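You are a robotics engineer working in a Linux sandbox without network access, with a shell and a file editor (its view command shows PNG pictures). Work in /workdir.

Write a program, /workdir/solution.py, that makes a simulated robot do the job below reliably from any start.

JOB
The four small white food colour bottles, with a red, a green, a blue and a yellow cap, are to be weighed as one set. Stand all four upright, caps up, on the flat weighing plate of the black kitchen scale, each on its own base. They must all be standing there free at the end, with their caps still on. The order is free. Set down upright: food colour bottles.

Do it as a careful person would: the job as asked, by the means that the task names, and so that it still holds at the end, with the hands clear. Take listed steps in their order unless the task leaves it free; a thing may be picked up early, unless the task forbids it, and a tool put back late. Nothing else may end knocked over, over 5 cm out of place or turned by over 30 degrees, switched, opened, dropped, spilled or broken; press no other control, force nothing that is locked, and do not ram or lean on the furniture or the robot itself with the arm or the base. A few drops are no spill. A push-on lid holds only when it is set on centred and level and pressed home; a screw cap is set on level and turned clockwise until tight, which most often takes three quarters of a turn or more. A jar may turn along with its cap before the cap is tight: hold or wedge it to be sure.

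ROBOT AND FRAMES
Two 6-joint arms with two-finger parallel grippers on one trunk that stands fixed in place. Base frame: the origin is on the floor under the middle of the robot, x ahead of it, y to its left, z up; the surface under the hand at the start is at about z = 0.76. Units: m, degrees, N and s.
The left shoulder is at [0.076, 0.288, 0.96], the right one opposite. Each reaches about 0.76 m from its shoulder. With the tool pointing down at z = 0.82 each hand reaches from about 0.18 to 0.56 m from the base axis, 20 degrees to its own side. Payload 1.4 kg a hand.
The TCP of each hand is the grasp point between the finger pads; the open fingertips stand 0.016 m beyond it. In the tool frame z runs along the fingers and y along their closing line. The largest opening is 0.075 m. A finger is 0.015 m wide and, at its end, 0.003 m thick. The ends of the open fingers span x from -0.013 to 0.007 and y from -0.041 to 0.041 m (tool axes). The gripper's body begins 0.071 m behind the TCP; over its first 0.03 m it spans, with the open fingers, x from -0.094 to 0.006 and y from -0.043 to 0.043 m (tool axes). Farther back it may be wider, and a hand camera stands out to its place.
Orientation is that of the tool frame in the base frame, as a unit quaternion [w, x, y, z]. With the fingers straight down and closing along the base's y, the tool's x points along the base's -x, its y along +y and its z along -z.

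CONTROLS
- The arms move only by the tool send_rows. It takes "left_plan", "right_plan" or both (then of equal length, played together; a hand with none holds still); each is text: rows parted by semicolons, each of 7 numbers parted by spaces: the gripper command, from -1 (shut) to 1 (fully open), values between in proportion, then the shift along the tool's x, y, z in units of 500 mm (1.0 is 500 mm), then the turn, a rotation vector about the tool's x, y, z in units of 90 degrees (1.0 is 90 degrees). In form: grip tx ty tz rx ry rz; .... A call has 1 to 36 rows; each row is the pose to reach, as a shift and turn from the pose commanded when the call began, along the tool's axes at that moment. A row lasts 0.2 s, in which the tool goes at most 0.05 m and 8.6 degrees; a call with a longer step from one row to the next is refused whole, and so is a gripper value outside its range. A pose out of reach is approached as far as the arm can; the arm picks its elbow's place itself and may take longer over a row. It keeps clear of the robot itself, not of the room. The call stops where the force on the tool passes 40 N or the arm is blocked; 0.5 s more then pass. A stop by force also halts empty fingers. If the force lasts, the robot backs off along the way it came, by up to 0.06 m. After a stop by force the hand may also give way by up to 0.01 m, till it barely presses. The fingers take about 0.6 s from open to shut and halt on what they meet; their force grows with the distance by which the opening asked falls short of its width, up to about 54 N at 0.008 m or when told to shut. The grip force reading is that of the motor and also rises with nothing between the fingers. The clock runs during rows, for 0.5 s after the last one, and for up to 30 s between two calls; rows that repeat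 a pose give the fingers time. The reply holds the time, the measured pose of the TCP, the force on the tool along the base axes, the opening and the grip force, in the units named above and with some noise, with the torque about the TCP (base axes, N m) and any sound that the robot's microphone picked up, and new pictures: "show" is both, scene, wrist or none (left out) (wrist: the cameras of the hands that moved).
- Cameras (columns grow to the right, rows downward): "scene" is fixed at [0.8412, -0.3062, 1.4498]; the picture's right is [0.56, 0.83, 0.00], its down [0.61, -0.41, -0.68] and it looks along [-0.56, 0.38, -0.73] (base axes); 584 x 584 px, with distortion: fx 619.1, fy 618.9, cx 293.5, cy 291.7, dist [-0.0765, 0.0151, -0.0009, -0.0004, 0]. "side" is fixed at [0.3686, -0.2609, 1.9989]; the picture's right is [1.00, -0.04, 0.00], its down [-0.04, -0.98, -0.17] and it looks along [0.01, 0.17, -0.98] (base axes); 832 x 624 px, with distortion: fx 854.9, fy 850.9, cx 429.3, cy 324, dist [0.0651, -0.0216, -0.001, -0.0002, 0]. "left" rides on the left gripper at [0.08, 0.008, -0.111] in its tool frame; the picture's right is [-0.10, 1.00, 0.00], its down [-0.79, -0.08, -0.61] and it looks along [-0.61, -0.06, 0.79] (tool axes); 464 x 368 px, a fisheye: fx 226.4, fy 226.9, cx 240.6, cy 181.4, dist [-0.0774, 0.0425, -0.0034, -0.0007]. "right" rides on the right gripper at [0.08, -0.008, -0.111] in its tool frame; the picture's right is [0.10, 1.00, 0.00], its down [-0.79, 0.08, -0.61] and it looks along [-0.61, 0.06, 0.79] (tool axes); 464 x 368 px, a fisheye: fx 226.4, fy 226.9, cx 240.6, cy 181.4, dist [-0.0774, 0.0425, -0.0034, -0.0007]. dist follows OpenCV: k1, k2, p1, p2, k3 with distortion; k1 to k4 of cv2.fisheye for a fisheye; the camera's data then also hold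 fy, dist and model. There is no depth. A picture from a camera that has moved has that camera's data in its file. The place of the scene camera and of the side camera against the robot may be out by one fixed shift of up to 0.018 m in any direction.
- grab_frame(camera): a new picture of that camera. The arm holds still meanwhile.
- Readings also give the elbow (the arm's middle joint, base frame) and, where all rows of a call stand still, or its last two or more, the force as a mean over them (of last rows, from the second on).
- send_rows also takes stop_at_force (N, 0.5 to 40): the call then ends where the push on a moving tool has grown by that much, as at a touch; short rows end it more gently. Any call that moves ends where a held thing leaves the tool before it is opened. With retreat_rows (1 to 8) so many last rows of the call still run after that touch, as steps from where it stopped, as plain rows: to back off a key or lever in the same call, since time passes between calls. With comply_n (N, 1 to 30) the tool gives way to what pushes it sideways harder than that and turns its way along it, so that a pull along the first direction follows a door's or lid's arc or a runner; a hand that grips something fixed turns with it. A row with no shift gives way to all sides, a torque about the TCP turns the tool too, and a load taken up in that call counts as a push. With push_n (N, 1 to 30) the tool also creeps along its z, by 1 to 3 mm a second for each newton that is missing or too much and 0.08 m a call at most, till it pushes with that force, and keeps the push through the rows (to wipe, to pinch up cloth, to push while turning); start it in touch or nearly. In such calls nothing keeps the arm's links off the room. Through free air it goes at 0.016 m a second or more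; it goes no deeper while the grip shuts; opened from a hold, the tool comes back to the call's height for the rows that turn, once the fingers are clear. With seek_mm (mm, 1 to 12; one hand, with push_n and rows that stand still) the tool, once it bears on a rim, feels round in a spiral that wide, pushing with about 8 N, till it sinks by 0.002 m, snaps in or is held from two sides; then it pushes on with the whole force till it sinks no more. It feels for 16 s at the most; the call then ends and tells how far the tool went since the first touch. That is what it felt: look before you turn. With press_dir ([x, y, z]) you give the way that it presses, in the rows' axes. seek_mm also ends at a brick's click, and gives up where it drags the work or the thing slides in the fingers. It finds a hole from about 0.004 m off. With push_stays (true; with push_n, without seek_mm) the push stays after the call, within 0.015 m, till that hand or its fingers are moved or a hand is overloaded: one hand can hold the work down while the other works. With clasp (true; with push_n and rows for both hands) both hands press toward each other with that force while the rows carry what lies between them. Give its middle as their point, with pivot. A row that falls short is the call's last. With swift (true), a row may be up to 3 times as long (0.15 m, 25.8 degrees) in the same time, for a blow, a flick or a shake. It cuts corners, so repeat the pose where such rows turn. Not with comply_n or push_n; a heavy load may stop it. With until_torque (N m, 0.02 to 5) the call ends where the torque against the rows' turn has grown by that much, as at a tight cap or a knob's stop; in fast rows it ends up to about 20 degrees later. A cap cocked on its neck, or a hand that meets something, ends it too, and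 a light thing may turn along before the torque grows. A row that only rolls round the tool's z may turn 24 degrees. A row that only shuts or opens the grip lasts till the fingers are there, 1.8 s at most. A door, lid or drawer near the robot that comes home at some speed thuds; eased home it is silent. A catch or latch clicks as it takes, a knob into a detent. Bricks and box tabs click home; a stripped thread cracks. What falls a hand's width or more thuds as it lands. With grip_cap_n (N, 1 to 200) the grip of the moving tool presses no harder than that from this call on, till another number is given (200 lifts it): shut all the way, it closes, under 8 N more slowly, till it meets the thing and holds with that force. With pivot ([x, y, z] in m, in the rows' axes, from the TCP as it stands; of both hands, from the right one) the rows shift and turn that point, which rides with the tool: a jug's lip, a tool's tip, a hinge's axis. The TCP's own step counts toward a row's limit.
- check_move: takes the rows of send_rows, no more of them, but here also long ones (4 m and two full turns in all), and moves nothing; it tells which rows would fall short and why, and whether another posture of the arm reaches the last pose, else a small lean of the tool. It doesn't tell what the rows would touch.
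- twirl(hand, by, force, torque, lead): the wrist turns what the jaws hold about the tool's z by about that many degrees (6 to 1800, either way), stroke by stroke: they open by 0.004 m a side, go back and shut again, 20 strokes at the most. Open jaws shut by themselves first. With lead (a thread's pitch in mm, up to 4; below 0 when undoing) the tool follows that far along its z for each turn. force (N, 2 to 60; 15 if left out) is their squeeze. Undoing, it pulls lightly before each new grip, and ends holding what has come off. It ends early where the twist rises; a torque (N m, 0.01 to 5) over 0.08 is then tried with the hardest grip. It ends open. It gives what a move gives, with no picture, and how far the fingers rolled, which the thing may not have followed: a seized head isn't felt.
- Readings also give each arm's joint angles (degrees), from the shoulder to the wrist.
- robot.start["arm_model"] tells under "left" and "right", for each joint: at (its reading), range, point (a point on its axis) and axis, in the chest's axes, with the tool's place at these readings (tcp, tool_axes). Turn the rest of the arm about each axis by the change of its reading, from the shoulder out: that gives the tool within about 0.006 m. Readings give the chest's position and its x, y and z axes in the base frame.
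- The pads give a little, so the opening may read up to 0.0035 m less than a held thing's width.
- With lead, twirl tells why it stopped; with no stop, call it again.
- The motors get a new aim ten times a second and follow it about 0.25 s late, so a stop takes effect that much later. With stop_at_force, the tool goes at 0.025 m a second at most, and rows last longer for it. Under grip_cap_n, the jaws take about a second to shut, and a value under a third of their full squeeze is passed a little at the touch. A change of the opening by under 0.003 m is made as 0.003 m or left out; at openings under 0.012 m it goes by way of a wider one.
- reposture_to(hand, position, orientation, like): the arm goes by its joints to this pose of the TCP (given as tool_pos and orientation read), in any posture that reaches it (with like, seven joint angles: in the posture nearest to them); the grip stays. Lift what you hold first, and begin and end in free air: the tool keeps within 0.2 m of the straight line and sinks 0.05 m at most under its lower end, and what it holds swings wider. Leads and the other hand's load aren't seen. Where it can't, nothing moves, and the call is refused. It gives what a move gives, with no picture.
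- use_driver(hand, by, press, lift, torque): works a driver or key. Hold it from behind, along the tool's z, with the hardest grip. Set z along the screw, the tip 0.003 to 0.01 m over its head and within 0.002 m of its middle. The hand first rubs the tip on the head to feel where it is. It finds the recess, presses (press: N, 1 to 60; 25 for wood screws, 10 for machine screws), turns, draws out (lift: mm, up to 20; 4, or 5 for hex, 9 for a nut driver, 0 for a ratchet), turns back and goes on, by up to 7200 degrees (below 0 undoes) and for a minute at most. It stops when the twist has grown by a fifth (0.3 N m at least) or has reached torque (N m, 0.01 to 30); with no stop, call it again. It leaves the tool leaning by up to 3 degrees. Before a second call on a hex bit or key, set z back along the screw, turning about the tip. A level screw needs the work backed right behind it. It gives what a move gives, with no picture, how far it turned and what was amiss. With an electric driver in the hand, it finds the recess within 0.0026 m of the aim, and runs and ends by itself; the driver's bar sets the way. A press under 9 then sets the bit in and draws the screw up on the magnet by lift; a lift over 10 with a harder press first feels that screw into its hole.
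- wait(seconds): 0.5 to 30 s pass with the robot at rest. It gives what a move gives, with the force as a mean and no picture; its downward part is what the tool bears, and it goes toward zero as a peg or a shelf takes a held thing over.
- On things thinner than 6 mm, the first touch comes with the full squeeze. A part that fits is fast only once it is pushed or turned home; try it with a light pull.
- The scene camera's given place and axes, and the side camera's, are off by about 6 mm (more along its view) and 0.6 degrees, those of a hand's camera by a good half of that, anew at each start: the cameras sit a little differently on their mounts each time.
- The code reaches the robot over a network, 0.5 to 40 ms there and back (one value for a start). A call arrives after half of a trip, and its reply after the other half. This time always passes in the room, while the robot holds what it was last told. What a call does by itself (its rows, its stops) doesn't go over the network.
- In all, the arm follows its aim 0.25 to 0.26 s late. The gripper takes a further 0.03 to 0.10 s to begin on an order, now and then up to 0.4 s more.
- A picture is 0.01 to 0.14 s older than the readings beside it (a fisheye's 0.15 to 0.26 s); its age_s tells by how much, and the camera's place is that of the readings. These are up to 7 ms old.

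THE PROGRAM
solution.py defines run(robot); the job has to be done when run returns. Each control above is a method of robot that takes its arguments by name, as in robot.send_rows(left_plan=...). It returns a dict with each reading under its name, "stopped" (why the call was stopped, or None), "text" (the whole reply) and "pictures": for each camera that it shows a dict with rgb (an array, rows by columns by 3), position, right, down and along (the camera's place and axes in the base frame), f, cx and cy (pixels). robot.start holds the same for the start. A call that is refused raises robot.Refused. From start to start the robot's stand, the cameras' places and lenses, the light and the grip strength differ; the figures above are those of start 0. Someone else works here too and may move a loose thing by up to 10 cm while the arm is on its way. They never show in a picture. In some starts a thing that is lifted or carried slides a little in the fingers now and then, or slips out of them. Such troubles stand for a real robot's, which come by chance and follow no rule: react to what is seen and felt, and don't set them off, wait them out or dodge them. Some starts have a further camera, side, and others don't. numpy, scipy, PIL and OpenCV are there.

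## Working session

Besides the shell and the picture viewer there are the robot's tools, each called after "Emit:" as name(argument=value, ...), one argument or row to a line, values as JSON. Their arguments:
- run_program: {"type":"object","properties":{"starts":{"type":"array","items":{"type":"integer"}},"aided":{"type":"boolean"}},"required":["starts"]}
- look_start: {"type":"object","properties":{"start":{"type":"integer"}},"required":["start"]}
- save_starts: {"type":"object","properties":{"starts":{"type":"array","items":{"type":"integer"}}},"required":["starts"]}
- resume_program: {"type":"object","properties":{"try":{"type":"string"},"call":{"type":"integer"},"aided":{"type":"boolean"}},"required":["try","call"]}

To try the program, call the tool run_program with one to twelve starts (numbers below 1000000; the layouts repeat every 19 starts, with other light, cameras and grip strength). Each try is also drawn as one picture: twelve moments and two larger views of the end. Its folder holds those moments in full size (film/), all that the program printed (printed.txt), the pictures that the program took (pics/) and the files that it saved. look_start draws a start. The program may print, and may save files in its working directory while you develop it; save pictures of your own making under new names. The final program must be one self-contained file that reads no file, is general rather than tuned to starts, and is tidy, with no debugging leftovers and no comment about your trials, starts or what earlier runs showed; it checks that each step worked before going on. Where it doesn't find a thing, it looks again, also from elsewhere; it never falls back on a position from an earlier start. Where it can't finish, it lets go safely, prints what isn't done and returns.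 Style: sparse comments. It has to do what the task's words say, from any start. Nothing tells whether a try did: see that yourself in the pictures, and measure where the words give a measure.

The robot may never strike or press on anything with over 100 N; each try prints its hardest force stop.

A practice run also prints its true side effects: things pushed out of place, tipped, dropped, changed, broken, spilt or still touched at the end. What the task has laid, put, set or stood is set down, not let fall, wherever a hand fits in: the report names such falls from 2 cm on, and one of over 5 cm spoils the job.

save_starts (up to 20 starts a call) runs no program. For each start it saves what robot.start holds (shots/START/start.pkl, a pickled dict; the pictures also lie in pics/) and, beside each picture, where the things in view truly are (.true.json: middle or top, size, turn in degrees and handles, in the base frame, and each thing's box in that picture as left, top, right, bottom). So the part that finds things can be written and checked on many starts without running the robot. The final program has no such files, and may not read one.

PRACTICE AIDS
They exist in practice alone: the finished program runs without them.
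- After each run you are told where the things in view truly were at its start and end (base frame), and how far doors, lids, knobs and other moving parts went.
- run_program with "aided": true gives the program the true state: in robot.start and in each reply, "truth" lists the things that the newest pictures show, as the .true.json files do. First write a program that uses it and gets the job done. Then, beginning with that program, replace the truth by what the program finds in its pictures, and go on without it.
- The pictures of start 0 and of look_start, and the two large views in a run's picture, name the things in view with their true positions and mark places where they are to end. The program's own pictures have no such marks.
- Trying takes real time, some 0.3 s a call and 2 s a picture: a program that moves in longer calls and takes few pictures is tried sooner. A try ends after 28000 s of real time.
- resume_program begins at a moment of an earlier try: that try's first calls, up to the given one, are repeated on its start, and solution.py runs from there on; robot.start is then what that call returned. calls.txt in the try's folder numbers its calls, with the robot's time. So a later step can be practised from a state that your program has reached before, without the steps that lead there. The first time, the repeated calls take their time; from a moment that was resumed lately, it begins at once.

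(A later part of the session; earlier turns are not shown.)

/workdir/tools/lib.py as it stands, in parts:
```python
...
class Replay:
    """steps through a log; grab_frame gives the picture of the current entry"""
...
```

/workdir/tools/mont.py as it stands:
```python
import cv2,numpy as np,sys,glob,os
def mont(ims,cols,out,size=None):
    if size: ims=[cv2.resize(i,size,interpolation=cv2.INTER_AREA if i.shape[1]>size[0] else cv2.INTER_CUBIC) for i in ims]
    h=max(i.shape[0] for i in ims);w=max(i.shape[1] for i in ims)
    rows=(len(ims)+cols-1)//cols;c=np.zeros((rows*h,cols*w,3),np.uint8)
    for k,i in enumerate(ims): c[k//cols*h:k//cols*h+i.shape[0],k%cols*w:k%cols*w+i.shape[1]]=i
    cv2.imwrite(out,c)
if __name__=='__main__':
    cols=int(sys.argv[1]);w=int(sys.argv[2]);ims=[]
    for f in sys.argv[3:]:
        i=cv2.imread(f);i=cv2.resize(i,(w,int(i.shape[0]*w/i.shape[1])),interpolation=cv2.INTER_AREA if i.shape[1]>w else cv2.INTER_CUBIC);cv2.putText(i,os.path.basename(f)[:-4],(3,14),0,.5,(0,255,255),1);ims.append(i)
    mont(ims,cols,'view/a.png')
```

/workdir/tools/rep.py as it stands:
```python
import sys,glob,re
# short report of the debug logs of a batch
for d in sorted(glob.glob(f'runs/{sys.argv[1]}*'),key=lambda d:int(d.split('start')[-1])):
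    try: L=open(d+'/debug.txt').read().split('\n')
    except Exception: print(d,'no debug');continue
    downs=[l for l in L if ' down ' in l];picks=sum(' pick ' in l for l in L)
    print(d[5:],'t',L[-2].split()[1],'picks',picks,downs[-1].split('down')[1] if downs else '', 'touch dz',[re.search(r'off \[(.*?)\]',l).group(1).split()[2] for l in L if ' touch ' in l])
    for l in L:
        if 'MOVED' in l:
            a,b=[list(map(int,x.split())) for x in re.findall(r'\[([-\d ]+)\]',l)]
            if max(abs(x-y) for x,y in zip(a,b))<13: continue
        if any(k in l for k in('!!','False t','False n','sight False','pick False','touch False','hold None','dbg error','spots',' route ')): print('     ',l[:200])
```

Emit:
run_program(
  starts=[10,11,12,13,14,15,16,17,18,19,20,21],
  aided=true,
)

```text
start 10: the program ran to its end; ended at 156 s after 145 calls; force stops 0; side effects: none; picture: runs/009_start10/film.png
truly, at the start (base frame, m): red food colour bottle middle [0.26, -0.01, 0.801], turned -90.0 degrees; kitchen scale pan top [0.368, -0.21, 0.778], turned -90.0 degrees; green food colour bottle middle [0.39, 0.03, 0.801], turned -90.0 degrees; blue food colour bottle middle [0.53, -0.01, 0.801], turned -90.0 degrees; yellow food colour bottle middle [0.53, -0.12, 0.801], turned -90.0 degrees; lid middle [0.39, 0.03, 0.838], turned -90.0 degrees; lid middle [0.26, -0.01, 0.838], turned -90.0 degrees; kitchen scale tare button middle [0.264, -0.265, 0.779], slid to -0.0 (shut 0.0, open 0.002); kitchen scale middle [0.35, -0.21, 0.769], turned -90.0 degrees; lid middle [0.53, -0.01, 0.838], turned -90.0 degrees; lid middle [0.53, -0.12, 0.838], turned -90.0 degrees; sponge middle [0.61, -0.27, 0.776]; dial middle [0.699, -0.105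, 0.808], turned to 0.0 degrees (shut 0.0, open 355.0); kitchen timer middle [0.699, -0.105, 0.777], turned -90.0 degrees
truly, at the end (base frame, m): red food colour bottle middle [0.331, -0.174, 0.819], turned -123.0 degrees; kitchen scale pan top [0.368, -0.21, 0.778], turned -90.0 degrees; green food colour bottle middle [0.33, -0.247, 0.819], turned -124.0 degrees; blue food colour bottle middle [0.404, -0.176, 0.819], turned -72.0 degrees; yellow food colour bottle middle [0.401, -0.248, 0.819], turned -86.0 degrees; lid middle [0.33, -0.247, 0.856], turned -124.0 degrees; lid middle [0.401, -0.248, 0.856], turned -86.0 degrees; lid middle [0.331, -0.174, 0.856], turned -123.0 degrees; kitchen scale tare button middle [0.264, -0.265, 0.779], slid to -0.0 (shut 0.0, open 0.002); lid middle [0.404, -0.176, 0.856], turned -72.0 degrees; kitchen scale middle [0.35, -0.21, 0.769], turned -90.0 degrees; clamshell lid middle [0.484, 0.625, 1.026], turned to 180.0 degrees (shut 0.0, open 180.0); paper gift bag middle [0.49, 0.631, 0.894]; piping template sheet middle [0.507, 0.634, 0.897], its own corners [[0.472, 0.717, 0.76], [0.539, 0.55, 0.76], [0.531, 0.547, 1.036], [0.464, 0.714, 1.036]], 15% lying open; sponge middle [0.61, -0.27, 0.776]
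truly, parts that move: kitchen scale tare button slides from 0 (shut) to 2 (open) mm: -0 at the start, -0 to -0 on the way, -0 at the end; dial turns from 0 (shut) to 355 (open) degrees: 0 at the start, 0 to 0 on the way, 0 at the end; clamshell lid turns from 0 (shut) to 180 (open) degrees: 180 at the start, 180 to 180 on the way, 180 at the end; white mixer planetary hub turns from 0 (shut) to 360 (open) degrees: -0 at the start, -0 to -0 on the way, -0 at the end; white mixer whisk turns from 0 (shut) to 360 (open) degrees: 0 at the start, 0 to 0 on the way, 0 at the end
Done: all four bottles stand on the weighing plate.

start 11: the program ran to its end; ended at 150 s after 137 calls; force stops 0; side effects: none; picture: runs/009_start11/film.png
truly, at the start (base frame, m): red food colour bottle middle [0.31, 0.04, 0.801], turned -90.0 degrees; kitchen scale pan top [0.418, -0.16, 0.778], turned -90.0 degrees; green food colour bottle middle [0.44, 0.08, 0.801], turned -90.0 degrees; blue food colour bottle middle [0.58, 0.04, 0.801], turned -90.0 degrees; yellow food colour bottle middle [0.58, -0.07, 0.801], turned -90.0 degrees; lid middle [0.31, 0.04, 0.838], turned -90.0 degrees; lid middle [0.44, 0.08, 0.838], turned -90.0 degrees; kitchen scale tare button middle [0.314, -0.215, 0.779], slid to -0.0 (shut 0.0, open 0.002); kitchen scale middle [0.4, -0.16, 0.769], turned -90.0 degrees; lid middle [0.58, 0.04, 0.838], turned -90.0 degrees; lid middle [0.58, -0.07, 0.838], turned -90.0 degrees; sponge middle [0.66, -0.22, 0.776]
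truly, at the end (base frame, m): red food colour bottle middle [0.384, -0.128, 0.819], turned -77.0 degrees; kitchen scale pan top [0.418, -0.16, 0.778], turned -90.0 degrees; green food colour bottle middle [0.384, -0.195, 0.819], turned -87.0 degrees; blue food colour bottle middle [0.46, -0.196, 0.819], turned -100.0 degrees; yellow food colour bottle middle [0.458, -0.119, 0.819], turned -101.0 degrees; lid middle [0.384, -0.195, 0.856], turned -87.0 degrees; kitchen scale tare button middle [0.314, -0.215, 0.779], slid to -0.0 (shut 0.0, open 0.002); lid middle [0.384, -0.128, 0.856], turned -77.0 degrees; lid middle [0.46, -0.196, 0.856], turned -100.0 degrees; kitchen scale middle [0.4, -0.16, 0.769], turned -90.0 degrees; lid middle [0.458, -0.119, 0.856], turned -101.0 degrees; clamshell lid middle [0.534, 0.675, 1.026], turned to 180.0 degrees (shut 0.0, open 180.0)
truly, parts that move: kitchen scale tare button slides from 0 (shut) to 2 (open) mm: -0 at the start, -0 to -0 on the way, -0 at the end; clamshell lid turns from 0 (shut) to 180 (open) degrees: 180 at the start, 180 to 180 on the way, 180 at the end; dial turns from 0 (shut) to 355 (open) degrees: 0 at the start, 0 to 0 on the way, 0 at the end; white mixer whisk turns from 0 (shut) to 360 (open) degrees: 0 at the start, 0 to 0 on the way, 0 at the end; white mixer planetary hub turns from 0 (shut) to 360 (open) degrees: -0 at the start, -0 to -0 on the way, -0 at the end
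Done: all four bottles stand on the weighing plate.

start 12: the program ran to its end; ended at 179 s after 165 calls; force stops 0; side effects: none; picture: runs/009_start12/film.png
truly, at the start (base frame, m): red food colour bottle middle [0.26, -0.01, 0.801], turned -90.0 degrees; kitchen scale pan top [0.368, -0.21, 0.778], turned -90.0 degrees; green food colour bottle middle [0.39, 0.03, 0.801], turned -90.0 degrees; blue food colour bottle middle [0.53, -0.01, 0.801], turned -90.0 degrees; yellow food colour bottle middle [0.53, -0.12, 0.801], turned -90.0 degrees; lid middle [0.39, 0.03, 0.838], turned -90.0 degrees; lid middle [0.26, -0.01, 0.838], turned -90.0 degrees; kitchen scale tare button middle [0.264, -0.265, 0.779], slid to -0.0 (shut 0.0, open 0.002); lid middle [0.53, -0.01, 0.838], turned -90.0 degrees; kitchen scale middle [0.35, -0.21, 0.769], turned -90.0 degrees; lid middle [0.53, -0.12, 0.838], turned -90.0 degrees; sponge middle [0.61, -0.27, 0.776]; dial middle [0.699, -0.105, 0.808], turned to 0.0 degrees (shut 0.0, open 355.0); kitchen timer middle [0.699, -0.105, 0.777], turned -90.0 degrees
truly, at the end (base frame, m): red food colour bottle middle [0.335, -0.175, 0.819], turned -93.0 degrees; kitchen scale pan top [0.368, -0.21, 0.778], turned -90.0 degrees; green food colour bottle middle [0.33, -0.242, 0.819], turned -96.0 degrees; blue food colour bottle middle [0.408, -0.245, 0.819], turned -98.0 degrees; yellow food colour bottle middle [0.405, -0.177, 0.819], turned -57.0 degrees; lid middle [0.33, -0.242, 0.856], turned -96.0 degrees; lid middle [0.335, -0.175, 0.856], turned -93.0 degrees; lid middle [0.408, -0.245, 0.856], turned -98.0 degrees; kitchen scale tare button middle [0.264, -0.265, 0.779], slid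 to -0.0 (shut 0.0, open 0.002); lid middle [0.405, -0.177, 0.856], turned -57.0 degrees; kitchen scale middle [0.35, -0.21, 0.769], turned -90.0 degrees; clamshell lid middle [0.484, 0.625, 1.026], turned to 180.0 degrees (shut 0.0, open 180.0); paper gift bag middle [0.49, 0.631, 0.894]; piping template sheet middle [0.507, 0.634, 0.897], its own corners [[0.472, 0.717, 0.76], [0.539, 0.55, 0.76], [0.531, 0.547, 1.036], [0.464, 0.714, 1.036]], 15% lying open; sponge middle [0.61, -0.27, 0.776]
truly, parts that move: kitchen scale tare button slides from 0 (shut) to 2 (open) mm: -0 at the start, -0 to -0 on the way, -0 at the end; dial turns from 0 (shut) to 355 (open) degrees: 0 at the start, 0 to 0 on the way, 0 at the end; clamshell lid turns from 0 (shut) to 180 (open) degrees: 180 at the start, 180 to 180 on the way, 180 at the end; white mixer planetary hub turns from 0 (shut) to 360 (open) degrees: -0 at the start, -0 to -0 on the way, -0 at the end
Done: all four bottles stand on the weighing plate.

start 13: the program ran to its end; ended at 166 s after 144 calls; force stops 0; side effects: none; picture: runs/009_start13/film.png
truly, at the start (base frame, m): red food colour bottle middle [0.31, 0.04, 0.801], turned -90.0 degrees; kitchen scale pan top [0.418, -0.16, 0.778], turned -90.0 degrees; green food colour bottle middle [0.44, 0.08, 0.801], turned -90.0 degrees; blue food colour bottle middle [0.58, 0.04, 0.801], turned -90.0 degrees; yellow food colour bottle middle [0.58, -0.07, 0.801], turned -90.0 degrees; lid middle [0.44, 0.08, 0.838], turned -90.0 degrees; lid middle [0.31, 0.04, 0.838], turned -90.0 degrees; kitchen scale tare button middle [0.314, -0.215, 0.779], slid to -0.0 (shut 0.0, open 0.002); kitchen scale middle [0.4, -0.16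, 0.769], turned -90.0 degrees; lid middle [0.58, 0.04, 0.838], turned -90.0 degrees; lid middle [0.58, -0.07, 0.838], turned -90.0 degrees; sponge middle [0.66, -0.22, 0.776]
truly, at the end (base frame, m): red food colour bottle middle [0.383, -0.129, 0.819], turned -92.0 degrees; kitchen scale pan top [0.418, -0.16, 0.778], turned -90.0 degrees; green food colour bottle middle [0.464, -0.133, 0.819], turned -51.0 degrees; blue food colour bottle middle [0.463, -0.193, 0.819], turned -94.0 degrees; yellow food colour bottle middle [0.389, -0.196, 0.819], turned -96.0 degrees; lid middle [0.389, -0.196, 0.856], turned -96.0 degrees; kitchen scale tare button middle [0.314, -0.215, 0.779], slid to -0.0 (shut 0.0, open 0.002); lid middle [0.383, -0.129, 0.856], turned -92.0 degrees; lid middle [0.463, -0.193, 0.856], turned -94.0 degrees; kitchen scale middle [0.4, -0.16, 0.769], turned -90.0 degrees; lid middle [0.464, -0.133, 0.856], turned -51.0 degrees; clamshell lid middle [0.533, 0.675, 1.026], turned to 180.0 degrees (shut 0.0, open 180.0)
truly, parts that move: kitchen scale tare button slides from 0 (shut) to 2 (open) mm: -0 at the start, -0 to -0 on the way, -0 at the end; clamshell lid turns from 0 (shut) to 180 (open) degrees: 180 at the start, 180 to 180 on the way, 180 at the end; dial turns from 0 (shut) to 355 (open) degrees: 0 at the start, 0 to 0 on the way, 0 at the end; white mixer planetary hub turns from 0 (shut) to 360 (open) degrees: -0 at the start, -0 to -0 on the way, -0 at the end; white mixer whisk turns from 0 (shut) to 360 (open) degrees: 0 at the start, 0 to 0 on the way, 0 at the end
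Done: all four bottles stand on the weighing plate.

start 14: the program ran to its end; ended at 206 s after 193 calls; force stops 0; side effects: none; picture: runs/009_start14/film.png
truly, at the start (base frame, m): red food colour bottle middle [0.31, 0.04, 0.801], turned -90.0 degrees; kitchen scale pan top [0.418, -0.16, 0.778], turned -90.0 degrees; green food colour bottle middle [0.44, 0.08, 0.801], turned -90.0 degrees; blue food colour bottle middle [0.58, 0.04, 0.801], turned -90.0 degrees; yellow food colour bottle middle [0.58, -0.07, 0.801], turned -90.0 degrees; lid middle [0.31, 0.04, 0.838], turned -90.0 degrees; lid middle [0.44, 0.08, 0.838], turned -90.0 degrees; kitchen scale tare button middle [0.314, -0.215, 0.779], slid to -0.0 (shut 0.0, open 0.002); kitchen scale middle [0.4, -0.16, 0.769], turned -90.0 degrees; lid middle [0.58, 0.04, 0.838], turned -90.0 degrees; lid middle [0.58, -0.07, 0.838], turned -90.0 degrees; sponge middle [0.66, -0.22, 0.776]; dial middle [0.749, -0.055, 0.808], turned to 0.0 degrees (shut 0.0, open 355.0)
truly, at the end (base frame, m): red food colour bottle middle [0.395, -0.121, 0.819], turned -126.0 degrees; kitchen scale pan top [0.418, -0.16, 0.778], turned -90.0 degrees; green food colour bottle middle [0.392, -0.195, 0.819], turned -119.0 degrees; blue food colour bottle middle [0.46, -0.196, 0.819], turned -93.0 degrees; yellow food colour bottle middle [0.451, -0.123, 0.819], turned -114.0 degrees; lid middle [0.392, -0.195, 0.856], turned -119.0 degrees; kitchen scale tare button middle [0.314, -0.215, 0.779], slid to -0.0 (shut 0.0, open 0.002); lid middle [0.46, -0.196, 0.856], turned -93.0 degrees; lid middle [0.395, -0.121, 0.856], turned -126.0 degrees; lid middle [0.451, -0.123, 0.856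], turned -114.0 degrees; kitchen scale middle [0.4, -0.16, 0.769], turned -90.0 degrees
truly, parts that move: kitchen scale tare button slides from 0 (shut) to 2 (open) mm: -0 at the start, -0 to -0 on the way, -0 at the end; dial turns from 0 (shut) to 355 (open) degrees: 0 at the start, 0 to 0 on the way, 0 at the end; clamshell lid turns from 0 (shut) to 180 (open) degrees: 180 at the start, 180 to 180 on the way, 180 at the end; white mixer whisk turns from 0 (shut) to 360 (open) degrees: 0 at the start, 0 to 0 on the way, 0 at the end; white mixer planetary hub turns from 0 (shut) to 360 (open) degrees: -0 at the start, -0 to -0 on the way, -0 at the end
Done: all four bottles stand on the weighing plate.

start 15: the program ran to its end; ended at 302 s after 275 calls; force stops 0; side effects: none; picture: runs/009_start15/film.png
truly, at the start (base frame, m): red food colour bottle middle [0.31, 0.04, 0.801], turned -90.0 degrees; kitchen scale pan top [0.418, -0.16, 0.778], turned -90.0 degrees; green food colour bottle middle [0.44, 0.08, 0.801], turned -90.0 degrees; blue food colour bottle middle [0.58, 0.04, 0.801], turned -90.0 degrees; yellow food colour bottle middle [0.58, -0.07, 0.801], turned -90.0 degrees; lid middle [0.31, 0.04, 0.838], turned -90.0 degrees; kitchen scale tare button middle [0.314, -0.215, 0.779], slid to -0.0 (shut 0.0, open 0.002); lid middle [0.44, 0.08, 0.838], turned -90.0 degrees; kitchen scale middle [0.4, -0.16, 0.769], turned -90.0 degrees; lid middle [0.58, -0.07, 0.838], turned -90.0 degrees; lid middle [0.58, 0.04, 0.838], turned -90.0 degrees; sponge middle [0.66, -0.22, 0.776]
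truly, at the end (base frame, m): red food colour bottle middle [0.457, -0.129, 0.819], turned -128.0 degrees; kitchen scale pan top [0.418, -0.16, 0.778], turned -90.0 degrees; green food colour bottle middle [0.382, -0.196, 0.819], turned -89.0 degrees; blue food colour bottle middle [0.451, -0.191, 0.819], turned -150.0 degrees; yellow food colour bottle middle [0.409, -0.122, 0.819], turned -52.0 degrees; lid middle [0.382, -0.196, 0.856], turned -89.0 degrees; kitchen scale tare button middle [0.314, -0.215, 0.779], slid to -0.0 (shut 0.0, open 0.002); lid middle [0.451, -0.191, 0.856], turned -150.0 degrees; lid middle [0.409, -0.122, 0.856], turned -52.0 degrees; lid middle [0.457, -0.129, 0.856], turned -128.0 degrees; kitchen scale middle [0.4, -0.16, 0.769], turned -90.0 degrees
truly, parts that move: kitchen scale tare button slides from 0 (shut) to 2 (open) mm: -0 at the start, -0 to -0 on the way, -0 at the end; dial turns from 0 (shut) to 355 (open) degrees: 0 at the start, 0 to 0 on the way, 0 at the end; white mixer planetary hub turns from 0 (shut) to 360 (open) degrees: -0 at the start, -0 to -0 on the way, -0 at the end; white mixer whisk turns from 0 (shut) to 360 (open) degrees: 0 at the start, 0 to 0 on the way, 0 at the end
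Done: all four bottles stand on the weighing plate.

start 16: the program ran to its end; ended at 870 s after 812 calls; force stops 0; side effects: none; picture: runs/009_start16/film.png
truly, at the start (base frame, m): red food colour bottle middle [0.31, 0.04, 0.801], turned -90.0 degrees; kitchen scale pan top [0.418, -0.16, 0.778], turned -90.0 degrees; green food colour bottle middle [0.44, 0.08, 0.801], turned -90.0 degrees; blue food colour bottle middle [0.58, 0.04, 0.801], turned -90.0 degrees; yellow food colour bottle middle [0.58, -0.07, 0.801], turned -90.0 degrees; lid middle [0.31, 0.04, 0.838], turned -90.0 degrees; lid middle [0.44, 0.08, 0.838], turned -90.0 degrees; kitchen scale tare button middle [0.314, -0.215, 0.779], slid to -0.0 (shut 0.0, open 0.002); kitchen scale middle [0.4, -0.16, 0.769], turned -90.0 degrees; lid middle [0.58, 0.04, 0.838], turned -90.0 degrees; lid middle [0.58, -0.07, 0.838], turned -90.0 degrees; sponge middle [0.66, -0.22, 0.776]
truly, at the end (base frame, m): red food colour bottle middle [0.382, -0.123, 0.819], turned 112.0 degrees; kitchen scale pan top [0.418, -0.16, 0.778], turned -90.0 degrees; green food colour bottle middle [0.395, -0.191, 0.819], turned -102.0 degrees; blue food colour bottle middle [0.458, -0.124, 0.819], turned -129.0 degrees; yellow food colour bottle middle [0.46, -0.194, 0.819], turned -83.0 degrees; lid middle [0.395, -0.191, 0.856], turned -102.0 degrees; kitchen scale tare button middle [0.314, -0.215, 0.779], slid to -0.0 (shut 0.0, open 0.002); lid middle [0.382, -0.123, 0.856], turned 112.0 degrees; lid middle [0.46, -0.194, 0.856], turned -83.0 degrees; kitchen scale middle [0.4, -0.16, 0.769], turned -90.0 degrees; lid middle [0.458, -0.124, 0.856], turned -129.0 degrees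; clamshell lid middle [0.533, 0.675, 1.026], turned to 180.0 degrees (shut 0.0, open 180.0)
truly, parts that move: kitchen scale tare button slides from 0 (shut) to 2 (open) mm: -0 at the start, -0 to -0 on the way, -0 at the end; clamshell lid turns from 0 (shut) to 180 (open) degrees: 180 at the start, 180 to 180 on the way, 180 at the end; dial turns from 0 (shut) to 355 (open) degrees: 0 at the start, 0 to 0 on the way, 0 at the end; white mixer planetary hub turns from 0 (shut) to 360 (open) degrees: -0 at the start, -0 to -0 on the way, -0 at the end; white mixer whisk turns from 0 (shut) to 360 (open) degrees: 0 at the start, 0 to 0 on the way, 0 at the end
Not done: not standing on the weighing plate: red.

start 17: the program ran to its end; ended at 158 s after 146 calls; force stops 0; side effects: none; picture: runs/009_start17/film.png
truly, at the start (base frame, m): red food colour bottle middle [0.31, 0.04, 0.801], turned -90.0 degrees; kitchen scale pan top [0.418, -0.16, 0.778], turned -90.0 degrees; green food colour bottle middle [0.44, 0.08, 0.801], turned -90.0 degrees; blue food colour bottle middle [0.58, 0.04, 0.801], turned -90.0 degrees; yellow food colour bottle middle [0.58, -0.07, 0.801], turned -90.0 degrees; lid middle [0.31, 0.04, 0.838], turned -90.0 degrees; lid middle [0.44, 0.08, 0.838], turned -90.0 degrees; kitchen scale tare button middle [0.314, -0.215, 0.779], slid to -0.0 (shut 0.0, open 0.002); kitchen scale middle [0.4, -0.16, 0.769], turned -90.0 degrees; lid middle [0.58, 0.04, 0.838], turned -90.0 degrees; lid middle [0.58, -0.07, 0.838], turned -90.0 degrees; sponge middle [0.66, -0.22, 0.776]
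truly, at the end (base frame, m): red food colour bottle middle [0.387, -0.124, 0.819], turned -101.0 degrees; kitchen scale pan top [0.418, -0.16, 0.778], turned -90.0 degrees; green food colour bottle middle [0.385, -0.196, 0.819], turned -89.0 degrees; blue food colour bottle middle [0.462, -0.121, 0.819], turned -100.0 degrees; yellow food colour bottle middle [0.464, -0.195, 0.819], turned -84.0 degrees; lid middle [0.385, -0.196, 0.856], turned -89.0 degrees; kitchen scale tare button middle [0.314, -0.215, 0.779], slid to -0.0 (shut 0.0, open 0.002); lid middle [0.387, -0.124, 0.856], turned -101.0 degrees; lid middle [0.464, -0.195, 0.856], turned -84.0 degrees; kitchen scale middle [0.4, -0.16, 0.769], turned -90.0 degrees; lid middle [0.462, -0.121, 0.856], turned -100.0 degrees; clamshell lid middle [0.534, 0.675, 1.026], turned to 180.0 degrees (shut 0.0, open 180.0)
truly, parts that move: kitchen scale tare button slides from 0 (shut) to 2 (open) mm: -0 at the start, -0 to -0 on the way, -0 at the end; clamshell lid turns from 0 (shut) to 180 (open) degrees: 180 at the start, 180 to 180 on the way, 180 at the end; dial turns from 0 (shut) to 355 (open) degrees: 0 at the start, 0 to 0 on the way, 0 at the end; white mixer planetary hub turns from 0 (shut) to 360 (open) degrees: -0 at the start, -0 to -0 on the way, -0 at the end; white mixer whisk turns from 0 (shut) to 360 (open) degrees: 0 at the start, 0 to 0 on the way, 0 at the end
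Done: all four bottles stand on the weighing plate.

start 18: the program ran to its end; ended at 159 s after 144 calls; force stops 0; side effects: none; picture: runs/009_start18/film.png
truly, at the start (base frame, m): red food colour bottle middle [0.31, 0.04, 0.801], turned -90.0 degrees; kitchen scale pan top [0.418, -0.16, 0.778], turned -90.0 degrees; green food colour bottle middle [0.44, 0.08, 0.801], turned -90.0 degrees; blue food colour bottle middle [0.58, 0.04, 0.801], turned -90.0 degrees; yellow food colour bottle middle [0.58, -0.07, 0.801], turned -90.0 degrees; lid middle [0.31, 0.04, 0.838], turned -90.0 degrees; lid middle [0.44, 0.08, 0.838], turned -90.0 degrees; kitchen scale tare button middle [0.314, -0.215, 0.779], slid to -0.0 (shut 0.0, open 0.002); kitchen scale middle [0.4, -0.16, 0.769], turned -90.0 degrees; lid middle [0.58, -0.07, 0.838], turned -90.0 degrees; lid middle [0.58, 0.04, 0.838], turned -90.0 degrees; sponge middle [0.66, -0.22, 0.776]; dial middle [0.749, -0.055, 0.808], turned to 0.0 degrees (shut 0.0, open 355.0); kitchen timer middle [0.749, -0.055, 0.777], turned -90.0 degrees
truly, at the end (base frame, m): red food colour bottle middle [0.384, -0.125, 0.819], turned -85.0 degrees; kitchen scale pan top [0.418, -0.16, 0.778], turned -90.0 degrees; green food colour bottle middle [0.386, -0.196, 0.819], turned -88.0 degrees; blue food colour bottle middle [0.456, -0.126, 0.819], turned -99.0 degrees; yellow food colour bottle middle [0.46, -0.195, 0.819], turned -84.0 degrees; lid middle [0.386, -0.196, 0.856], turned -88.0 degrees; kitchen scale tare button middle [0.314, -0.215, 0.779], slid to -0.0 (shut 0.0, open 0.002); lid middle [0.384, -0.125, 0.856], turned -85.0 degrees; lid middle [0.46, -0.195, 0.856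], turned -84.0 degrees; lid middle [0.456, -0.126, 0.856], turned -99.0 degrees; kitchen scale middle [0.4, -0.16, 0.769], turned -90.0 degrees; clamshell lid middle [0.533, 0.675, 1.026], turned to 180.0 degrees (shut 0.0, open 180.0)
truly, parts that move: kitchen scale tare button slides from 0 (shut) to 2 (open) mm: -0 at the start, -0 to -0 on the way, -0 at the end; dial turns from 0 (shut) to 355 (open) degrees: 0 at the start, 0 to 0 on the way, 0 at the end; clamshell lid turns from 0 (shut) to 180 (open) degrees: 180 at the start, 180 to 180 on the way, 180 at the end; white mixer planetary hub turns from 0 (shut) to 360 (open) degrees: -0 at the start, -0 to -0 on the way, -0 at the end
Done: all four bottles stand on the weighing plate.

start 19: the program ran to its end; ended at 153 s after 142 calls; force stops 0; side effects: none; picture: runs/009_start19/film.png
truly, at the start (base frame, m): red food colour bottle middle [0.36, 0.04, 0.801], turned -90.0 degrees; kitchen scale pan top [0.468, -0.16, 0.778], turned -90.0 degrees; green food colour bottle middle [0.49, 0.08, 0.801], turned -90.0 degrees; blue food colour bottle middle [0.63, 0.04, 0.801], turned -90.0 degrees; yellow food colour bottle middle [0.63, -0.07, 0.801], turned -90.0 degrees; lid middle [0.36, 0.04, 0.838], turned -90.0 degrees; kitchen scale tare button middle [0.364, -0.215, 0.779], slid to -0.0 (shut 0.0, open 0.002); lid middle [0.49, 0.08, 0.838], turned -90.0 degrees; kitchen scale middle [0.45, -0.16, 0.769], turned -90.0 degrees; lid middle [0.63, 0.04, 0.838], turned -90.0 degrees; lid middle [0.63, -0.07, 0.838], turned -90.0 degrees; sponge middle [0.71, -0.22, 0.776]
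truly, at the end (base frame, m): red food colour bottle middle [0.435, -0.128, 0.819], turned -83.0 degrees; kitchen scale pan top [0.468, -0.16, 0.778], turned -90.0 degrees; green food colour bottle middle [0.438, -0.192, 0.819], turned -89.0 degrees; blue food colour bottle middle [0.509, -0.195, 0.819], turned -95.0 degrees; yellow food colour bottle middle [0.508, -0.122, 0.819], turned -106.0 degrees; lid middle [0.438, -0.192, 0.856], turned -89.0 degrees; kitchen scale tare button middle [0.364, -0.215, 0.779], slid to -0.0 (shut 0.0, open 0.002); lid middle [0.435, -0.128, 0.856], turned -83.0 degrees; lid middle [0.509, -0.195, 0.856], turned -95.0 degrees; kitchen scale middle [0.45, -0.16, 0.769], turned -90.0 degrees; lid middle [0.508, -0.122, 0.856], turned -106.0 degrees
truly, parts that move: kitchen scale tare button slides from 0 (shut) to 2 (open) mm: -0 at the start, -0 to -0 on the way, -0 at the end; dial turns from 0 (shut) to 355 (open) degrees: 0 at the start, 0 to 0 on the way, 0 at the end; white mixer whisk turns from 0 (shut) to 360 (open) degrees: 0 at the start, 0 to 0 on the way, 0 at the end; white mixer planetary hub turns from 0 (shut) to 360 (open) degrees: -0 at the start, -0 to -0 on the way, -0 at the end
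Done: all four bottles stand on the weighing plate.

start 20: the program ran to its end; ended at 157 s after 140 calls; force stops 0; side effects: none; picture: runs/009_start20/film.png
truly, at the start (base frame, m): red food colour bottle middle [0.26, -0.01, 0.801], turned -90.0 degrees; kitchen scale pan top [0.368, -0.21, 0.778], turned -90.0 degrees; green food colour bottle middle [0.39, 0.03, 0.801], turned -90.0 degrees; blue food colour bottle middle [0.53, -0.01, 0.801], turned -90.0 degrees; yellow food colour bottle middle [0.53, -0.12, 0.801], turned -90.0 degrees; lid middle [0.26, -0.01, 0.838], turned -90.0 degrees; kitchen scale tare button middle [0.264, -0.265, 0.779], slid to -0.0 (shut 0.0, open 0.002); kitchen scale middle [0.35, -0.21, 0.769], turned -90.0 degrees; lid middle [0.39, 0.03, 0.838], turned -90.0 degrees; lid middle [0.53, -0.12, 0.838], turned -90.0 degrees; lid middle [0.53, -0.01, 0.838], turned -90.0 degrees; sponge middle [0.61, -0.27, 0.776]
truly, at the end (base frame, m): red food colour bottle middle [0.333, -0.178, 0.819], turned -93.0 degrees; kitchen scale pan top [0.368, -0.21, 0.778], turned -90.0 degrees; green food colour bottle middle [0.326, -0.249, 0.819], turned -109.0 degrees; blue food colour bottle middle [0.411, -0.173, 0.819], turned -117.0 degrees; yellow food colour bottle middle [0.4, -0.247, 0.819], turned -87.0 degrees; lid middle [0.326, -0.249, 0.856], turned -109.0 degrees; lid middle [0.333, -0.178, 0.856], turned -93.0 degrees; lid middle [0.4, -0.247, 0.856], turned -87.0 degrees; kitchen scale tare button middle [0.264, -0.265, 0.779], slid to -0.0 (shut 0.0, open 0.002); lid middle [0.411, -0.173, 0.856], turned -117.0 degrees; kitchen scale middle [0.35, -0.21, 0.769], turned -90.0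 degrees; clamshell lid middle [0.483, 0.625, 1.026], turned to 180.0 degrees (shut 0.0, open 180.0); paper gift bag middle [0.49, 0.631, 0.894]; piping template sheet middle [0.507, 0.634, 0.897], its own corners [[0.472, 0.717, 0.76], [0.539, 0.55, 0.76], [0.531, 0.547, 1.036], [0.463, 0.714, 1.036]], 15% lying open; sponge middle [0.61, -0.27, 0.776]
truly, parts that move: kitchen scale tare button slides from 0 (shut) to 2 (open) mm: -0 at the start, -0 to -0 on the way, -0 at the end; clamshell lid turns from 0 (shut) to 180 (open) degrees: 180 at the start, 180 to 180 on the way, 180 at the end; dial turns from 0 (shut) to 355 (open) degrees: 0 at the start, 0 to 0 on the way, 0 at the end; white mixer planetary hub turns from 0 (shut) to 360 (open) degrees: -0 at the start, -0 to -0 on the way, -0 at the end; white mixer whisk turns from 0 (shut) to 360 (open) degrees: 0 at the start, 0 to 0 on the way, 0 at the end
Done: all four bottles stand on the weighing plate.

start 21: the program ran to its end; ended at 241 s after 220 calls; force stops 0; side effects: none; picture: runs/009_start21/film.png
truly, at the start (base frame, m): red food colour bottle middle [0.31, 0.04, 0.801], turned -90.0 degrees; kitchen scale pan top [0.418, -0.16, 0.778], turned -90.0 degrees; green food colour bottle middle [0.44, 0.08, 0.801], turned -90.0 degrees; blue food colour bottle middle [0.58, 0.04, 0.801], turned -90.0 degrees; yellow food colour bottle middle [0.58, -0.07, 0.801], turned -90.0 degrees; lid middle [0.44, 0.08, 0.838], turned -90.0 degrees; lid middle [0.31, 0.04, 0.838], turned -90.0 degrees; kitchen scale tare button middle [0.314, -0.215, 0.779], slid to -0.0 (shut 0.0, open 0.002); kitchen scale middle [0.4, -0.16, 0.769], turned -90.0 degrees; lid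 middle [0.58, 0.04, 0.838], turned -90.0 degrees; lid middle [0.58, -0.07, 0.838], turned -90.0 degrees; sponge middle [0.66, -0.22, 0.776]
truly, at the end (base frame, m): red food colour bottle middle [0.385, -0.127, 0.819], turned -79.0 degrees; kitchen scale pan top [0.418, -0.16, 0.778], turned -90.0 degrees; green food colour bottle middle [0.388, -0.2, 0.819], turned -90.0 degrees; blue food colour bottle middle [0.458, -0.122, 0.819], turned -114.0 degrees; yellow food colour bottle middle [0.464, -0.195, 0.819], turned -81.0 degrees; lid middle [0.388, -0.2, 0.856], turned -90.0 degrees; kitchen scale tare button middle [0.314, -0.215, 0.779], slid to -0.0 (shut 0.0, open 0.002); lid middle [0.385, -0.127, 0.856], turned -79.0 degrees; lid middle [0.464, -0.195, 0.856], turned -81.0 degrees; kitchen scale middle [0.4, -0.16, 0.769], turned -90.0 degrees; lid middle [0.458, -0.122, 0.856], turned -114.0 degrees; clamshell lid middle [0.534, 0.675, 1.026], turned to 180.0 degrees (shut 0.0, open 180.0)
truly, parts that move: kitchen scale tare button slides from 0 (shut) to 2 (open) mm: -0 at the start, -0 to -0 on the way, -0 at the end; clamshell lid turns from 0 (shut) to 180 (open) degrees: 180 at the start, 180 to 180 on the way, 180 at the end; dial turns from 0 (shut) to 355 (open) degrees: 0 at the start, 0 to 0 on the way, 0 at the end; white mixer planetary hub turns from 0 (shut) to 360 (open) degrees: -0 at the start, -0 to -0 on the way, -0 at the end
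Done: all four bottles stand on the weighing plate.
```

```bash
cd /workdir && python3 tools/rep.py 009 | cut -c1-190 | grep -v "^ *[0-9]* .*route" | head -70; grep -E "stock|plan|align|down" runs/009_start16/debug.txt | cut -c1-170 | head -34
```

```text
009_start10 t 156.2 picks 4  {'b': [36, 34, 0], 'y': [33, -38, 0], 'r': [-37, 36, 0], 'g': [-38, -37, 0]} touch dz ['-1', '-1', '-1', '0']
009_start11 t 150.3 picks 4  {'r': [-34, 32, 0], 'y': [40, 41, 0], 'b': [42, -36, 0], 'g': [-34, -35, 0]} touch dz ['-1', '-1', '-2', '-3']
009_start12 t 178.9 picks 5  {'r': [-33, 35, 0], 'y': [37, 33, 0], 'b': [40, -35, 0], 'g': [-38, -32, 0]} touch dz ['-2', '-2', '-1', '0', '-3']
       18  22.6  firm False t19 h51 err[-1  2 -2] true z/tilt [820   3] w0.0302 loose=True fit(t21 h54 y0 s1.00)
009_start13 t 165.5 picks 4  {'g': [46, 27, 0], 'y': [-29, -36, 0], 'b': [45, -33, 0], 'r': [-35, 31, 0]} touch dz ['-4', '-2', '-6', '-4']
      115 136.4   !! STOP stopped in row 1 (right hand): the held thing left the tool; the commanded pose is now the measured one []
009_start14 t 206.2 picks 5  {'r': [-23, 39, 0], 'b': [42, -36, 0], 'y': [33, 37, 0], 'g': [-26, -35, 0]} touch dz ['-3', '-1', '1', '-1', '-3']
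       56  63.4  firm False t35 h53 err[1 1 2] true z/tilt [819   1] w0.0302 loose=True fit(t37 h54 y1 s1.00)
      122 137.0  firm False t27 h38 err[2 1 1] true z/tilt [838   0] w0.0302 loose=False fit(t29 h40 y0 s0.92)
009_start15 t 302.2 picks 8  {'g': [-36, -36, 0], 'y': [-9, 38, 0], 'b': [33, -31, 0], 'r': [39, 31, 0]} touch dz ['-5', '-3', '-7', '-4', '1', '-2', '9', '-3']
      228 249.7  firm False t27 h30 err[-5  9 16] true z/tilt [865   1] w0.0311 loose=True fit(t19 h33 y-0 s0.65)
009_start16 t 866.1 picks 24  {'g': [-23, -31, 0], 'b': [40, 36, 0], 'y': [42, -34, 0], 'r': [-36, 37, 0]} touch dz ['-1', '-2', '-3', '-1', '-1', '-1', '-1', '-1', '-2', '-1', '-1', '-1', '
009_start17 t 156.8 picks 4  {'r': [-31, 36, 0], 'b': [44, 39, 0], 'y': [46, -35, 0], 'g': [-33, -36, 0]} touch dz ['-2', '-3', '-4', '-3']
009_start18 t 159.2 picks 4  {'r': [-34, 35, 0], 'b': [38, 34, 0], 'g': [-32, -36, 0], 'y': [42, -35, 0]} touch dz ['-2', '-3', '-3', '-1']
009_start19 t 153.4 picks 4  {'r': [-33, 32, 0], 'y': [40, 38, 0], 'g': [-30, -32, 0], 'b': [41, -35, 0]} touch dz ['-5', '0', '-5', '-3']
009_start20 t 156.9 picks 4  {'g': [-42, -39, 0], 'b': [43, 37, 0], 'y': [32, -37, 0], 'r': [-35, 32, 0]} touch dz ['-1', '-2', '-4', '-3']
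009_start21 t 240.7 picks 7  {'y': [46, -35, 0], 'r': [-33, 33, 0], 'g': [-30, -40, 0], 'b': [40, 38, 0]} touch dz ['22', '-2', '-34', '2', '-9', '-6', '-1']
       19  22.9  firm False t43 h38 err[ 15   0 -17] true z/tilt [836   2] w0.0306 loose=True fit(t43 h38 y1 s0.65)
       25  29.3   !! MOVED ['yellow', 'food'] [581 -74 829   0] -> [580 -74 801   0]
       81  90.6  firm False t42 h67 err[-20  -8 -44] true z/tilt [840   2] w0.031 loose=True fit(t34 h63 y-1 s0.41)
      140 155.2  firm False t40 h39 err[ 12   4 -21] true z/tilt [838   1] w0.0307 loose=True fit(t40 h39 y1 s0.62)
      169 187.0  firm False t18 h54 err[  6  -4 -11] true z/tilt [823   3] w0.0304 loose=True fit(t27 h52 y-2 s0.97)
  8   7.3 stock scale [ 2 -1] 1 s0.94 {'side': [-1, 0]} r[-25   5]s1.00 g[-21   6]s0.96 b[-16   4]s0.95 y[-15   1]s0.84
  8   7.3 plan yellow right 0.01 t27 h33 w0.075 slots [565 -69 801] 0.0s
 12  11.6 plan yellow right 0.01 t27 h33 w0.075 slots [565 -69 801] 1.4s
 27  26.8  align [-3 -4  0]
 40  42.1  down {'y': [42, -34, 0]}
 44  44.1 stock scale [ 2 -1] 1 s0.94 {'side': [-1, 0]} r[-25   5]s1.00 g[-21   6]s0.96 b[-16   4]s0.95 y[-16  -3]s1.00m21
 44  44.1 plan blue right 0.25 t42 h33 w0.075 slots [564  44 801] 0.1s
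 48  49.2 plan blue right 0.24 t42 h33 w0.075 slots [564  44 801] 1.2s
 63  64.5  align [-4 -3 -1]
 76  79.3  down {'b': [40, 36, 0], 'y': [42, -34, 0]}
 80  82.1 stock scale [ 2 -1] 1 s0.94 {'side': [-1, 0]} r[-25   5]s1.00 g[ 1 -3]s0.97 b[-17  -1]s1.00m21 y[-16  -3]s1.00m21
 80  82.1 plan green right 0.01 t27 h33 w0.075 slots [441  77 801] 0.0s
 83  86.3 plan green right 0.03 t27 h33 w0.075 slots [419  86 801] 0.7s
100 102.9  align [-3 -1  1]
113 117.9  down {'g': [-23, -31, 0], 'b': [40, 36, 0], 'y': [42, -34, 0]}
117 119.9 stock scale [ 2 -1] 1 s0.94 {'side': [-1, 0]} r[-25   5]s1.00 g[-18  -3]s1.00m10 b[-17  -1]s1.00m21 y[-16  -3]s1.00m21
117 119.9 plan red right 0.46 t42 h33 w0.075 slots [285  45 801] 0.4s
121 125.3 plan red right 0.46 t42 h33 w0.075 slots [285  45 801] 1.5s
136 141.5  align [-8  1  0]
147 155.0  down {'g': [-23, -31, 0], 'b': [40, 36, 0], 'y': [42, -34, 0], 'r': [-37, 36, 0]}
151 157.8 stock scale [ 2 -1] 1 s0.94 {'side': [-1, 0]} r[-19  -1]s1.00m-3 g[-18  -3]s1.00m10 b[-17  -1]s1.00m21 y[-16  -3]s0.98m21
151 157.8 plan red right 0.88 t42 h33 w0.075 slots [ 362 -125  819] 0.6s
155 163.2 plan red right 0.88 t42 h33 w0.075 slots [ 362 -125  819] 2.0s
168 176.3  align [-9  0 -1]
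180 190.7  down {'g': [-23, -31, 0], 'b': [40, 36, 0], 'y': [42, -34, 0], 'r': [-38, 38, 0]}
184 193.5 stock scale [ 2 -1] 1 s0.94 {'side': [-1, 0]} r[-20  -2]s1.00m-5 g[-18  -3]s1.00m10 b[-17  -1]s1.00m21 y[-16  -3]s0.99m21
184 193.5 plan red right 0.82 t42 h33 w0.075 slots [ 360 -124  819] 0.6s
188 198.8 plan red right 0.82 t42 h33 w0.075 slots [ 360 -124  819] 1.8s
201 211.8  align [-8  0 -1]
213 226.1  down {'g': [-23, -31, 0], 'b': [40, 36, 0], 'y': [42, -34, 0], 'r': [-36, 39, 0]}
217 228.8 stock scale [ 2 -1] 1 s0.94 {'side': [-1, 0]} r[-19  -2]s1.00m-2 g[-18  -3]s1.00m10 b[-17  -1]s1.00m21 y[-16  -3]s0.99m21
217 228.8 plan red right 0.83 t42 h33 w0.075 slots [ 363 -123  819] 0.7s
221 234.4 plan red right 0.84 t42 h33 w0.075 slots [ 363 -123  819] 2.0s
234 247.5  align [-9  0 -1]
```

```bash
cd /workdir && cat runs/009_start21/debug.txt | cut -c1-170 | sed -n 1,24p; echo; grep -E "stock|plan|align|down|firm False" runs/009_start15/debug.txt | cut -c1-170; cat > tools/pic.py <<'E'
from lib import *
import os
# pic.py RUN COLS WIDTH n n n ... : montage of the pictures of these calls
R=Replay(sys.argv[1]);want=[int(a) for a in sys.argv[4:]];fs=[]
for s in R:
    if s.n in want and s.i in s.files:
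        f=f'view/{s.n}{s.cam}.png';cv2.imwrite(f,cv2.imread(s.files[s.i]));fs.append(f)
os.system(f'python3 tools/mont.py {sys.argv[2]} {sys.argv[3]} '+' '.join(fs))
E
python3 tools/pic.py 009_start16 3 560 6 7 8 149 150 151
```

```text
  6   6.5 stock scale [  2 -10] 1 s0.98 {'scene': [-1, -23]} r[ 1 -7]s1.00 g[ 1 -5]s1.00 b[ 2 -4]s0.98 y[ 3 -5]s0.89
  6   6.5 plan yellow right 0.01 t27 h33 w0.075 slots [583 -75 801] 0.0s
 10  10.2  sight True yellow offset [-6 -5 -8] err [ -3 -10  -8] [583 -75 801] s0.75
 10  10.2 plan yellow right 0.01 t27 h33 w0.075 slots [583 -75 801] 1.5s
 12  13.4  sight True yellow offset [-3 -3 -8] err [ 0 -8 -8] [583 -75 801] s1.00
 16  19.9  pick True t27 h32 err[-1 -6 -9] true z/tilt [802   0] w0.0306 loose=False fit(t38 h35 y-2 s0.31)
 19  22.9  firm False t43 h38 err[ 15   0 -17] true z/tilt [836   2] w0.0306 loose=True fit(t43 h38 y1 s0.65)
 19  22.9  hold 0.15 [597 -70 801]
 24  27.8  touch True off [ 1  0 22] dz [27.   9.1 -2.9 -4.2  0.  -0.7  0. ] t43 h38 err[ 15   2 -18] true z/tilt [829   0] w0.0306 loose=True fit(t43 h38 y1 s0.65)
 25  29.3   !! MOVED ['yellow', 'food'] [581 -74 829   0] -> [580 -74 801   0]
 27  32.5  down {'y': [162, 86, 0]}
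 30  35.3 stock scale [  2 -10] 1 s0.98 {'scene': [-1, -23]} r[ 1 -7]s1.00 g[ 1 -5]s1.00 b[ 2 -4]s0.98 y[ 3 -5]s0.88
 30  35.3 plan yellow right 0.01 t27 h33 w0.075 slots [583 -79 801] 0.0s
 34  38.9  sight True yellow offset [-8 -2 -8] err [-5 -7 -8] [583 -79 801] s0.76
 34  38.9 plan yellow right 0.01 t27 h33 w0.075 slots [583 -79 801] 1.3s
 36  41.9  sight True yellow offset [-4 -1 -8] err [-1 -6 -8] [583 -79 801] s1.00
 40  48.3  pick True t28 h32 err[-2 -3 -9] true z/tilt [802   1] w0.0306 loose=False fit(t36 h34 y-3 s0.33)
 43  51.3  firm True t28 h32 err[-3 -5 -7] true z/tilt [836   2] w0.0305 loose=False fit(t36 h33 y-2 s0.33)
 43  51.3  hold 0.07 [ 456 -204  819]
 45  53.2  firm True t28 h32 err[-2 -5 -9] true z/tilt [843   1] w0.0305 loose=False fit(t36 h33 y-2 s0.31)
 47  55.0  firm True t28 h32 err[ -2  -5 -10] true z/tilt [842   2] w0.0305 loose=False fit(t35 h33 y-3 s0.33)
 50  55.0  align [ 0  3 -8]
 60  65.1  touch True off [ 5  3 -2] dz [-5.  -3.3 -4.4 -3.2 -3.2 -0.1  0.2] t28 h32 err[ -2  -3 -11] true z/tilt [820   1] w0.0305 loose=False fit(t35 h33 y-3 s0.33)
 63  69.9  down {'y': [46, -35, 0]}

  6   8.1 stock scale [6 4] 4 s0.94 {'scene': [10, -5]} r[ 5 -4]s1.00 g[ 5 -3]s0.94 b[ 6 -1]s0.89 y[ 7 -1]s0.84
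  6   8.1 plan yellow right 0.04 t35 h33 w0.075 slots [587 -71 801] 0.0s
  9  12.1 plan yellow right 0.04 t35 h33 w0.075 slots [587 -71 801] 1.1s
 23  26.7  align [ 3 -6  9]
 35  40.4  down {'y': [43, -35, 0]}
 38  42.4 stock scale [6 4] 4 s0.94 {'scene': [10, -5]} r[ 5 -4]s1.00 g[ 5 -3]s0.94 b[ 6 -1]s0.90 y[ 9 -2]s0.93m10
 38  42.4 plan blue right 0.11 t42 h33 w0.075 slots [586  39 801] 0.0s
 42  46.8 plan blue right 0.17 t42 h33 w0.075 slots [586  39 801] 1.6s
 57  62.1  align [  2 -10  13]
 70  77.7  down {'y': [43, -35, 0], 'b': [39, 28, 0]}
 73  80.0 stock scale [6 4] 4 s0.94 {'scene': [10, -5]} r[ 5 -4]s1.00 g[ 5 -3]s0.95 b[ 8 -2]s1.00m11 y[ 9 -2]s0.90m10
 73  80.0 plan green right 0.01 t27 h33 w0.075 slots [445  77 801] 0.1s
 77  83.6 plan green right 0.01 t27 h33 w0.075 slots [445  78 801] 1.5s
 93 101.3  align [-3 -5 10]
106 115.9  down {'g': [-36, -36, 0], 'y': [43, -35, 0], 'b': [39, 28, 0]}
109 118.2 stock scale [6 4] 4 s0.94 {'scene': [10, -5]} r[ 5 -4]s1.00 g[ 9 -3]s1.00m15 b[ 8 -2]s1.00m11 y[ 9 -2]s0.90m10
109 118.2 plan red right 0.11 t18 h33 w0.075 slots [315  36 801] 0.1s
112 121.8 plan red right 0.11 t18 h33 w0.075 slots [315  36 801] 0.8s
134 143.3  align [3 1 6]
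145 156.1  down {'g': [-36, -36, 0], 'y': [43, -35, 0], 'b': [39, 28, 0], 'r': [-71, 33, 0]}
148 158.8 stock scale [5 6] 181 s0.65 {'scene': [10, -5]} r[ 8 -3]s1.00m22 g[ 9 -3]s1.00m13 b[ 8 -2]s1.00m-24 y[ 9 -2]s0.90m-29
148 158.8 plan yellow right 0.47 t8 h33 w0.075 slots [ 470 -197  819] 0.2s
151 163.6 plan yellow right 0.47 t8 h33 w0.075 slots [ 470 -197  819] 1.2s
166 179.1  align [-3  1 -4]
178 193.4  down {'g': [-36, -36, 0], 'y': [-9, 38, 0], 'b': [39, 20, 0], 'r': [-71, 33, 0]}
181 195.7 stock scale [5 6] 181 s0.65 {'scene': [10, -5]} r[ 8 -3]s1.00m22 g[ 9 -3]s1.00m13 b[ 8 -2]s1.00m-24 y[ 8 -2]s0.88m24
181 195.7 plan blue right 2.96 t8 h47 w0.075 slots [ 465 -142  819] 1.2s
185 199.8 plan blue right 0.44 t8 h33 w0.075 slots [ 465 -142  819] 2.1s
200 215.8  align [-3  1  0]
212 229.5  down {'g': [-36, -36, 0], 'y': [-9, 38, 0], 'b': [33, -31, 0], 'r': [-71, 33, 0]}
215 232.2 stock scale [6 5] 1 s0.79 {'scene': [10, -5]} r[ 8 -3]s1.00m-14 g[ 9 -3]s1.00m14 b[ 8 -1]s1.00m19 y[ 8 -2]s0.91m26
215 232.2 plan red right 0.90 t27 h40 w0.075 slots [ 355 -130  819] 0.9s
218 236.2 plan red right 0.90 t27 h40 w0.075 slots [ 355 -130  819] 1.5s
228 249.7  firm False t27 h30 err[-5  9 16] true z/tilt [865   1] w0.0311 loose=True fit(t19 h33 y-0 s0.65)
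237 260.9  down {'g': [-36, -36, 0], 'y': [-9, 38, 0], 'b': [33, -31, 0], 'r': [-26, 120, 0]}
240 263.2 stock scale [6 5] 1 s0.79 {'scene': [10, -5]} r[ 6 -3]s1.00 g[ 9 -3]s1.00m14 b[ 9 -1]s1.00m19 y[ 8 -2]s0.91m26
240 263.2 plan red right 0.90 t8 h33 w0.075 slots [398 -43 801] 0.5s
243 267.9 plan red right 0.91 t8 h33 w0.075 slots [398 -43 801] 1.2s
258 283.0  align [ 6 -4  3]
270 297.3  down {'g': [-36, -36, 0], 'y': [-9, 38, 0], 'b': [33, -31, 0], 'r': [39, 31, 0]}
273 299.2 stock scale [6 5] 1 s0.79 {'scene': [10, -5]} r[ 8 -2]s0.99m12 g[ 9 -3]s1.00m14 b[ 9 -1]s1.00m18 y[ 8 -2]s0.85m26
273 299.2 plan None 0.0s
275 302.2 plan None 0.0s
```

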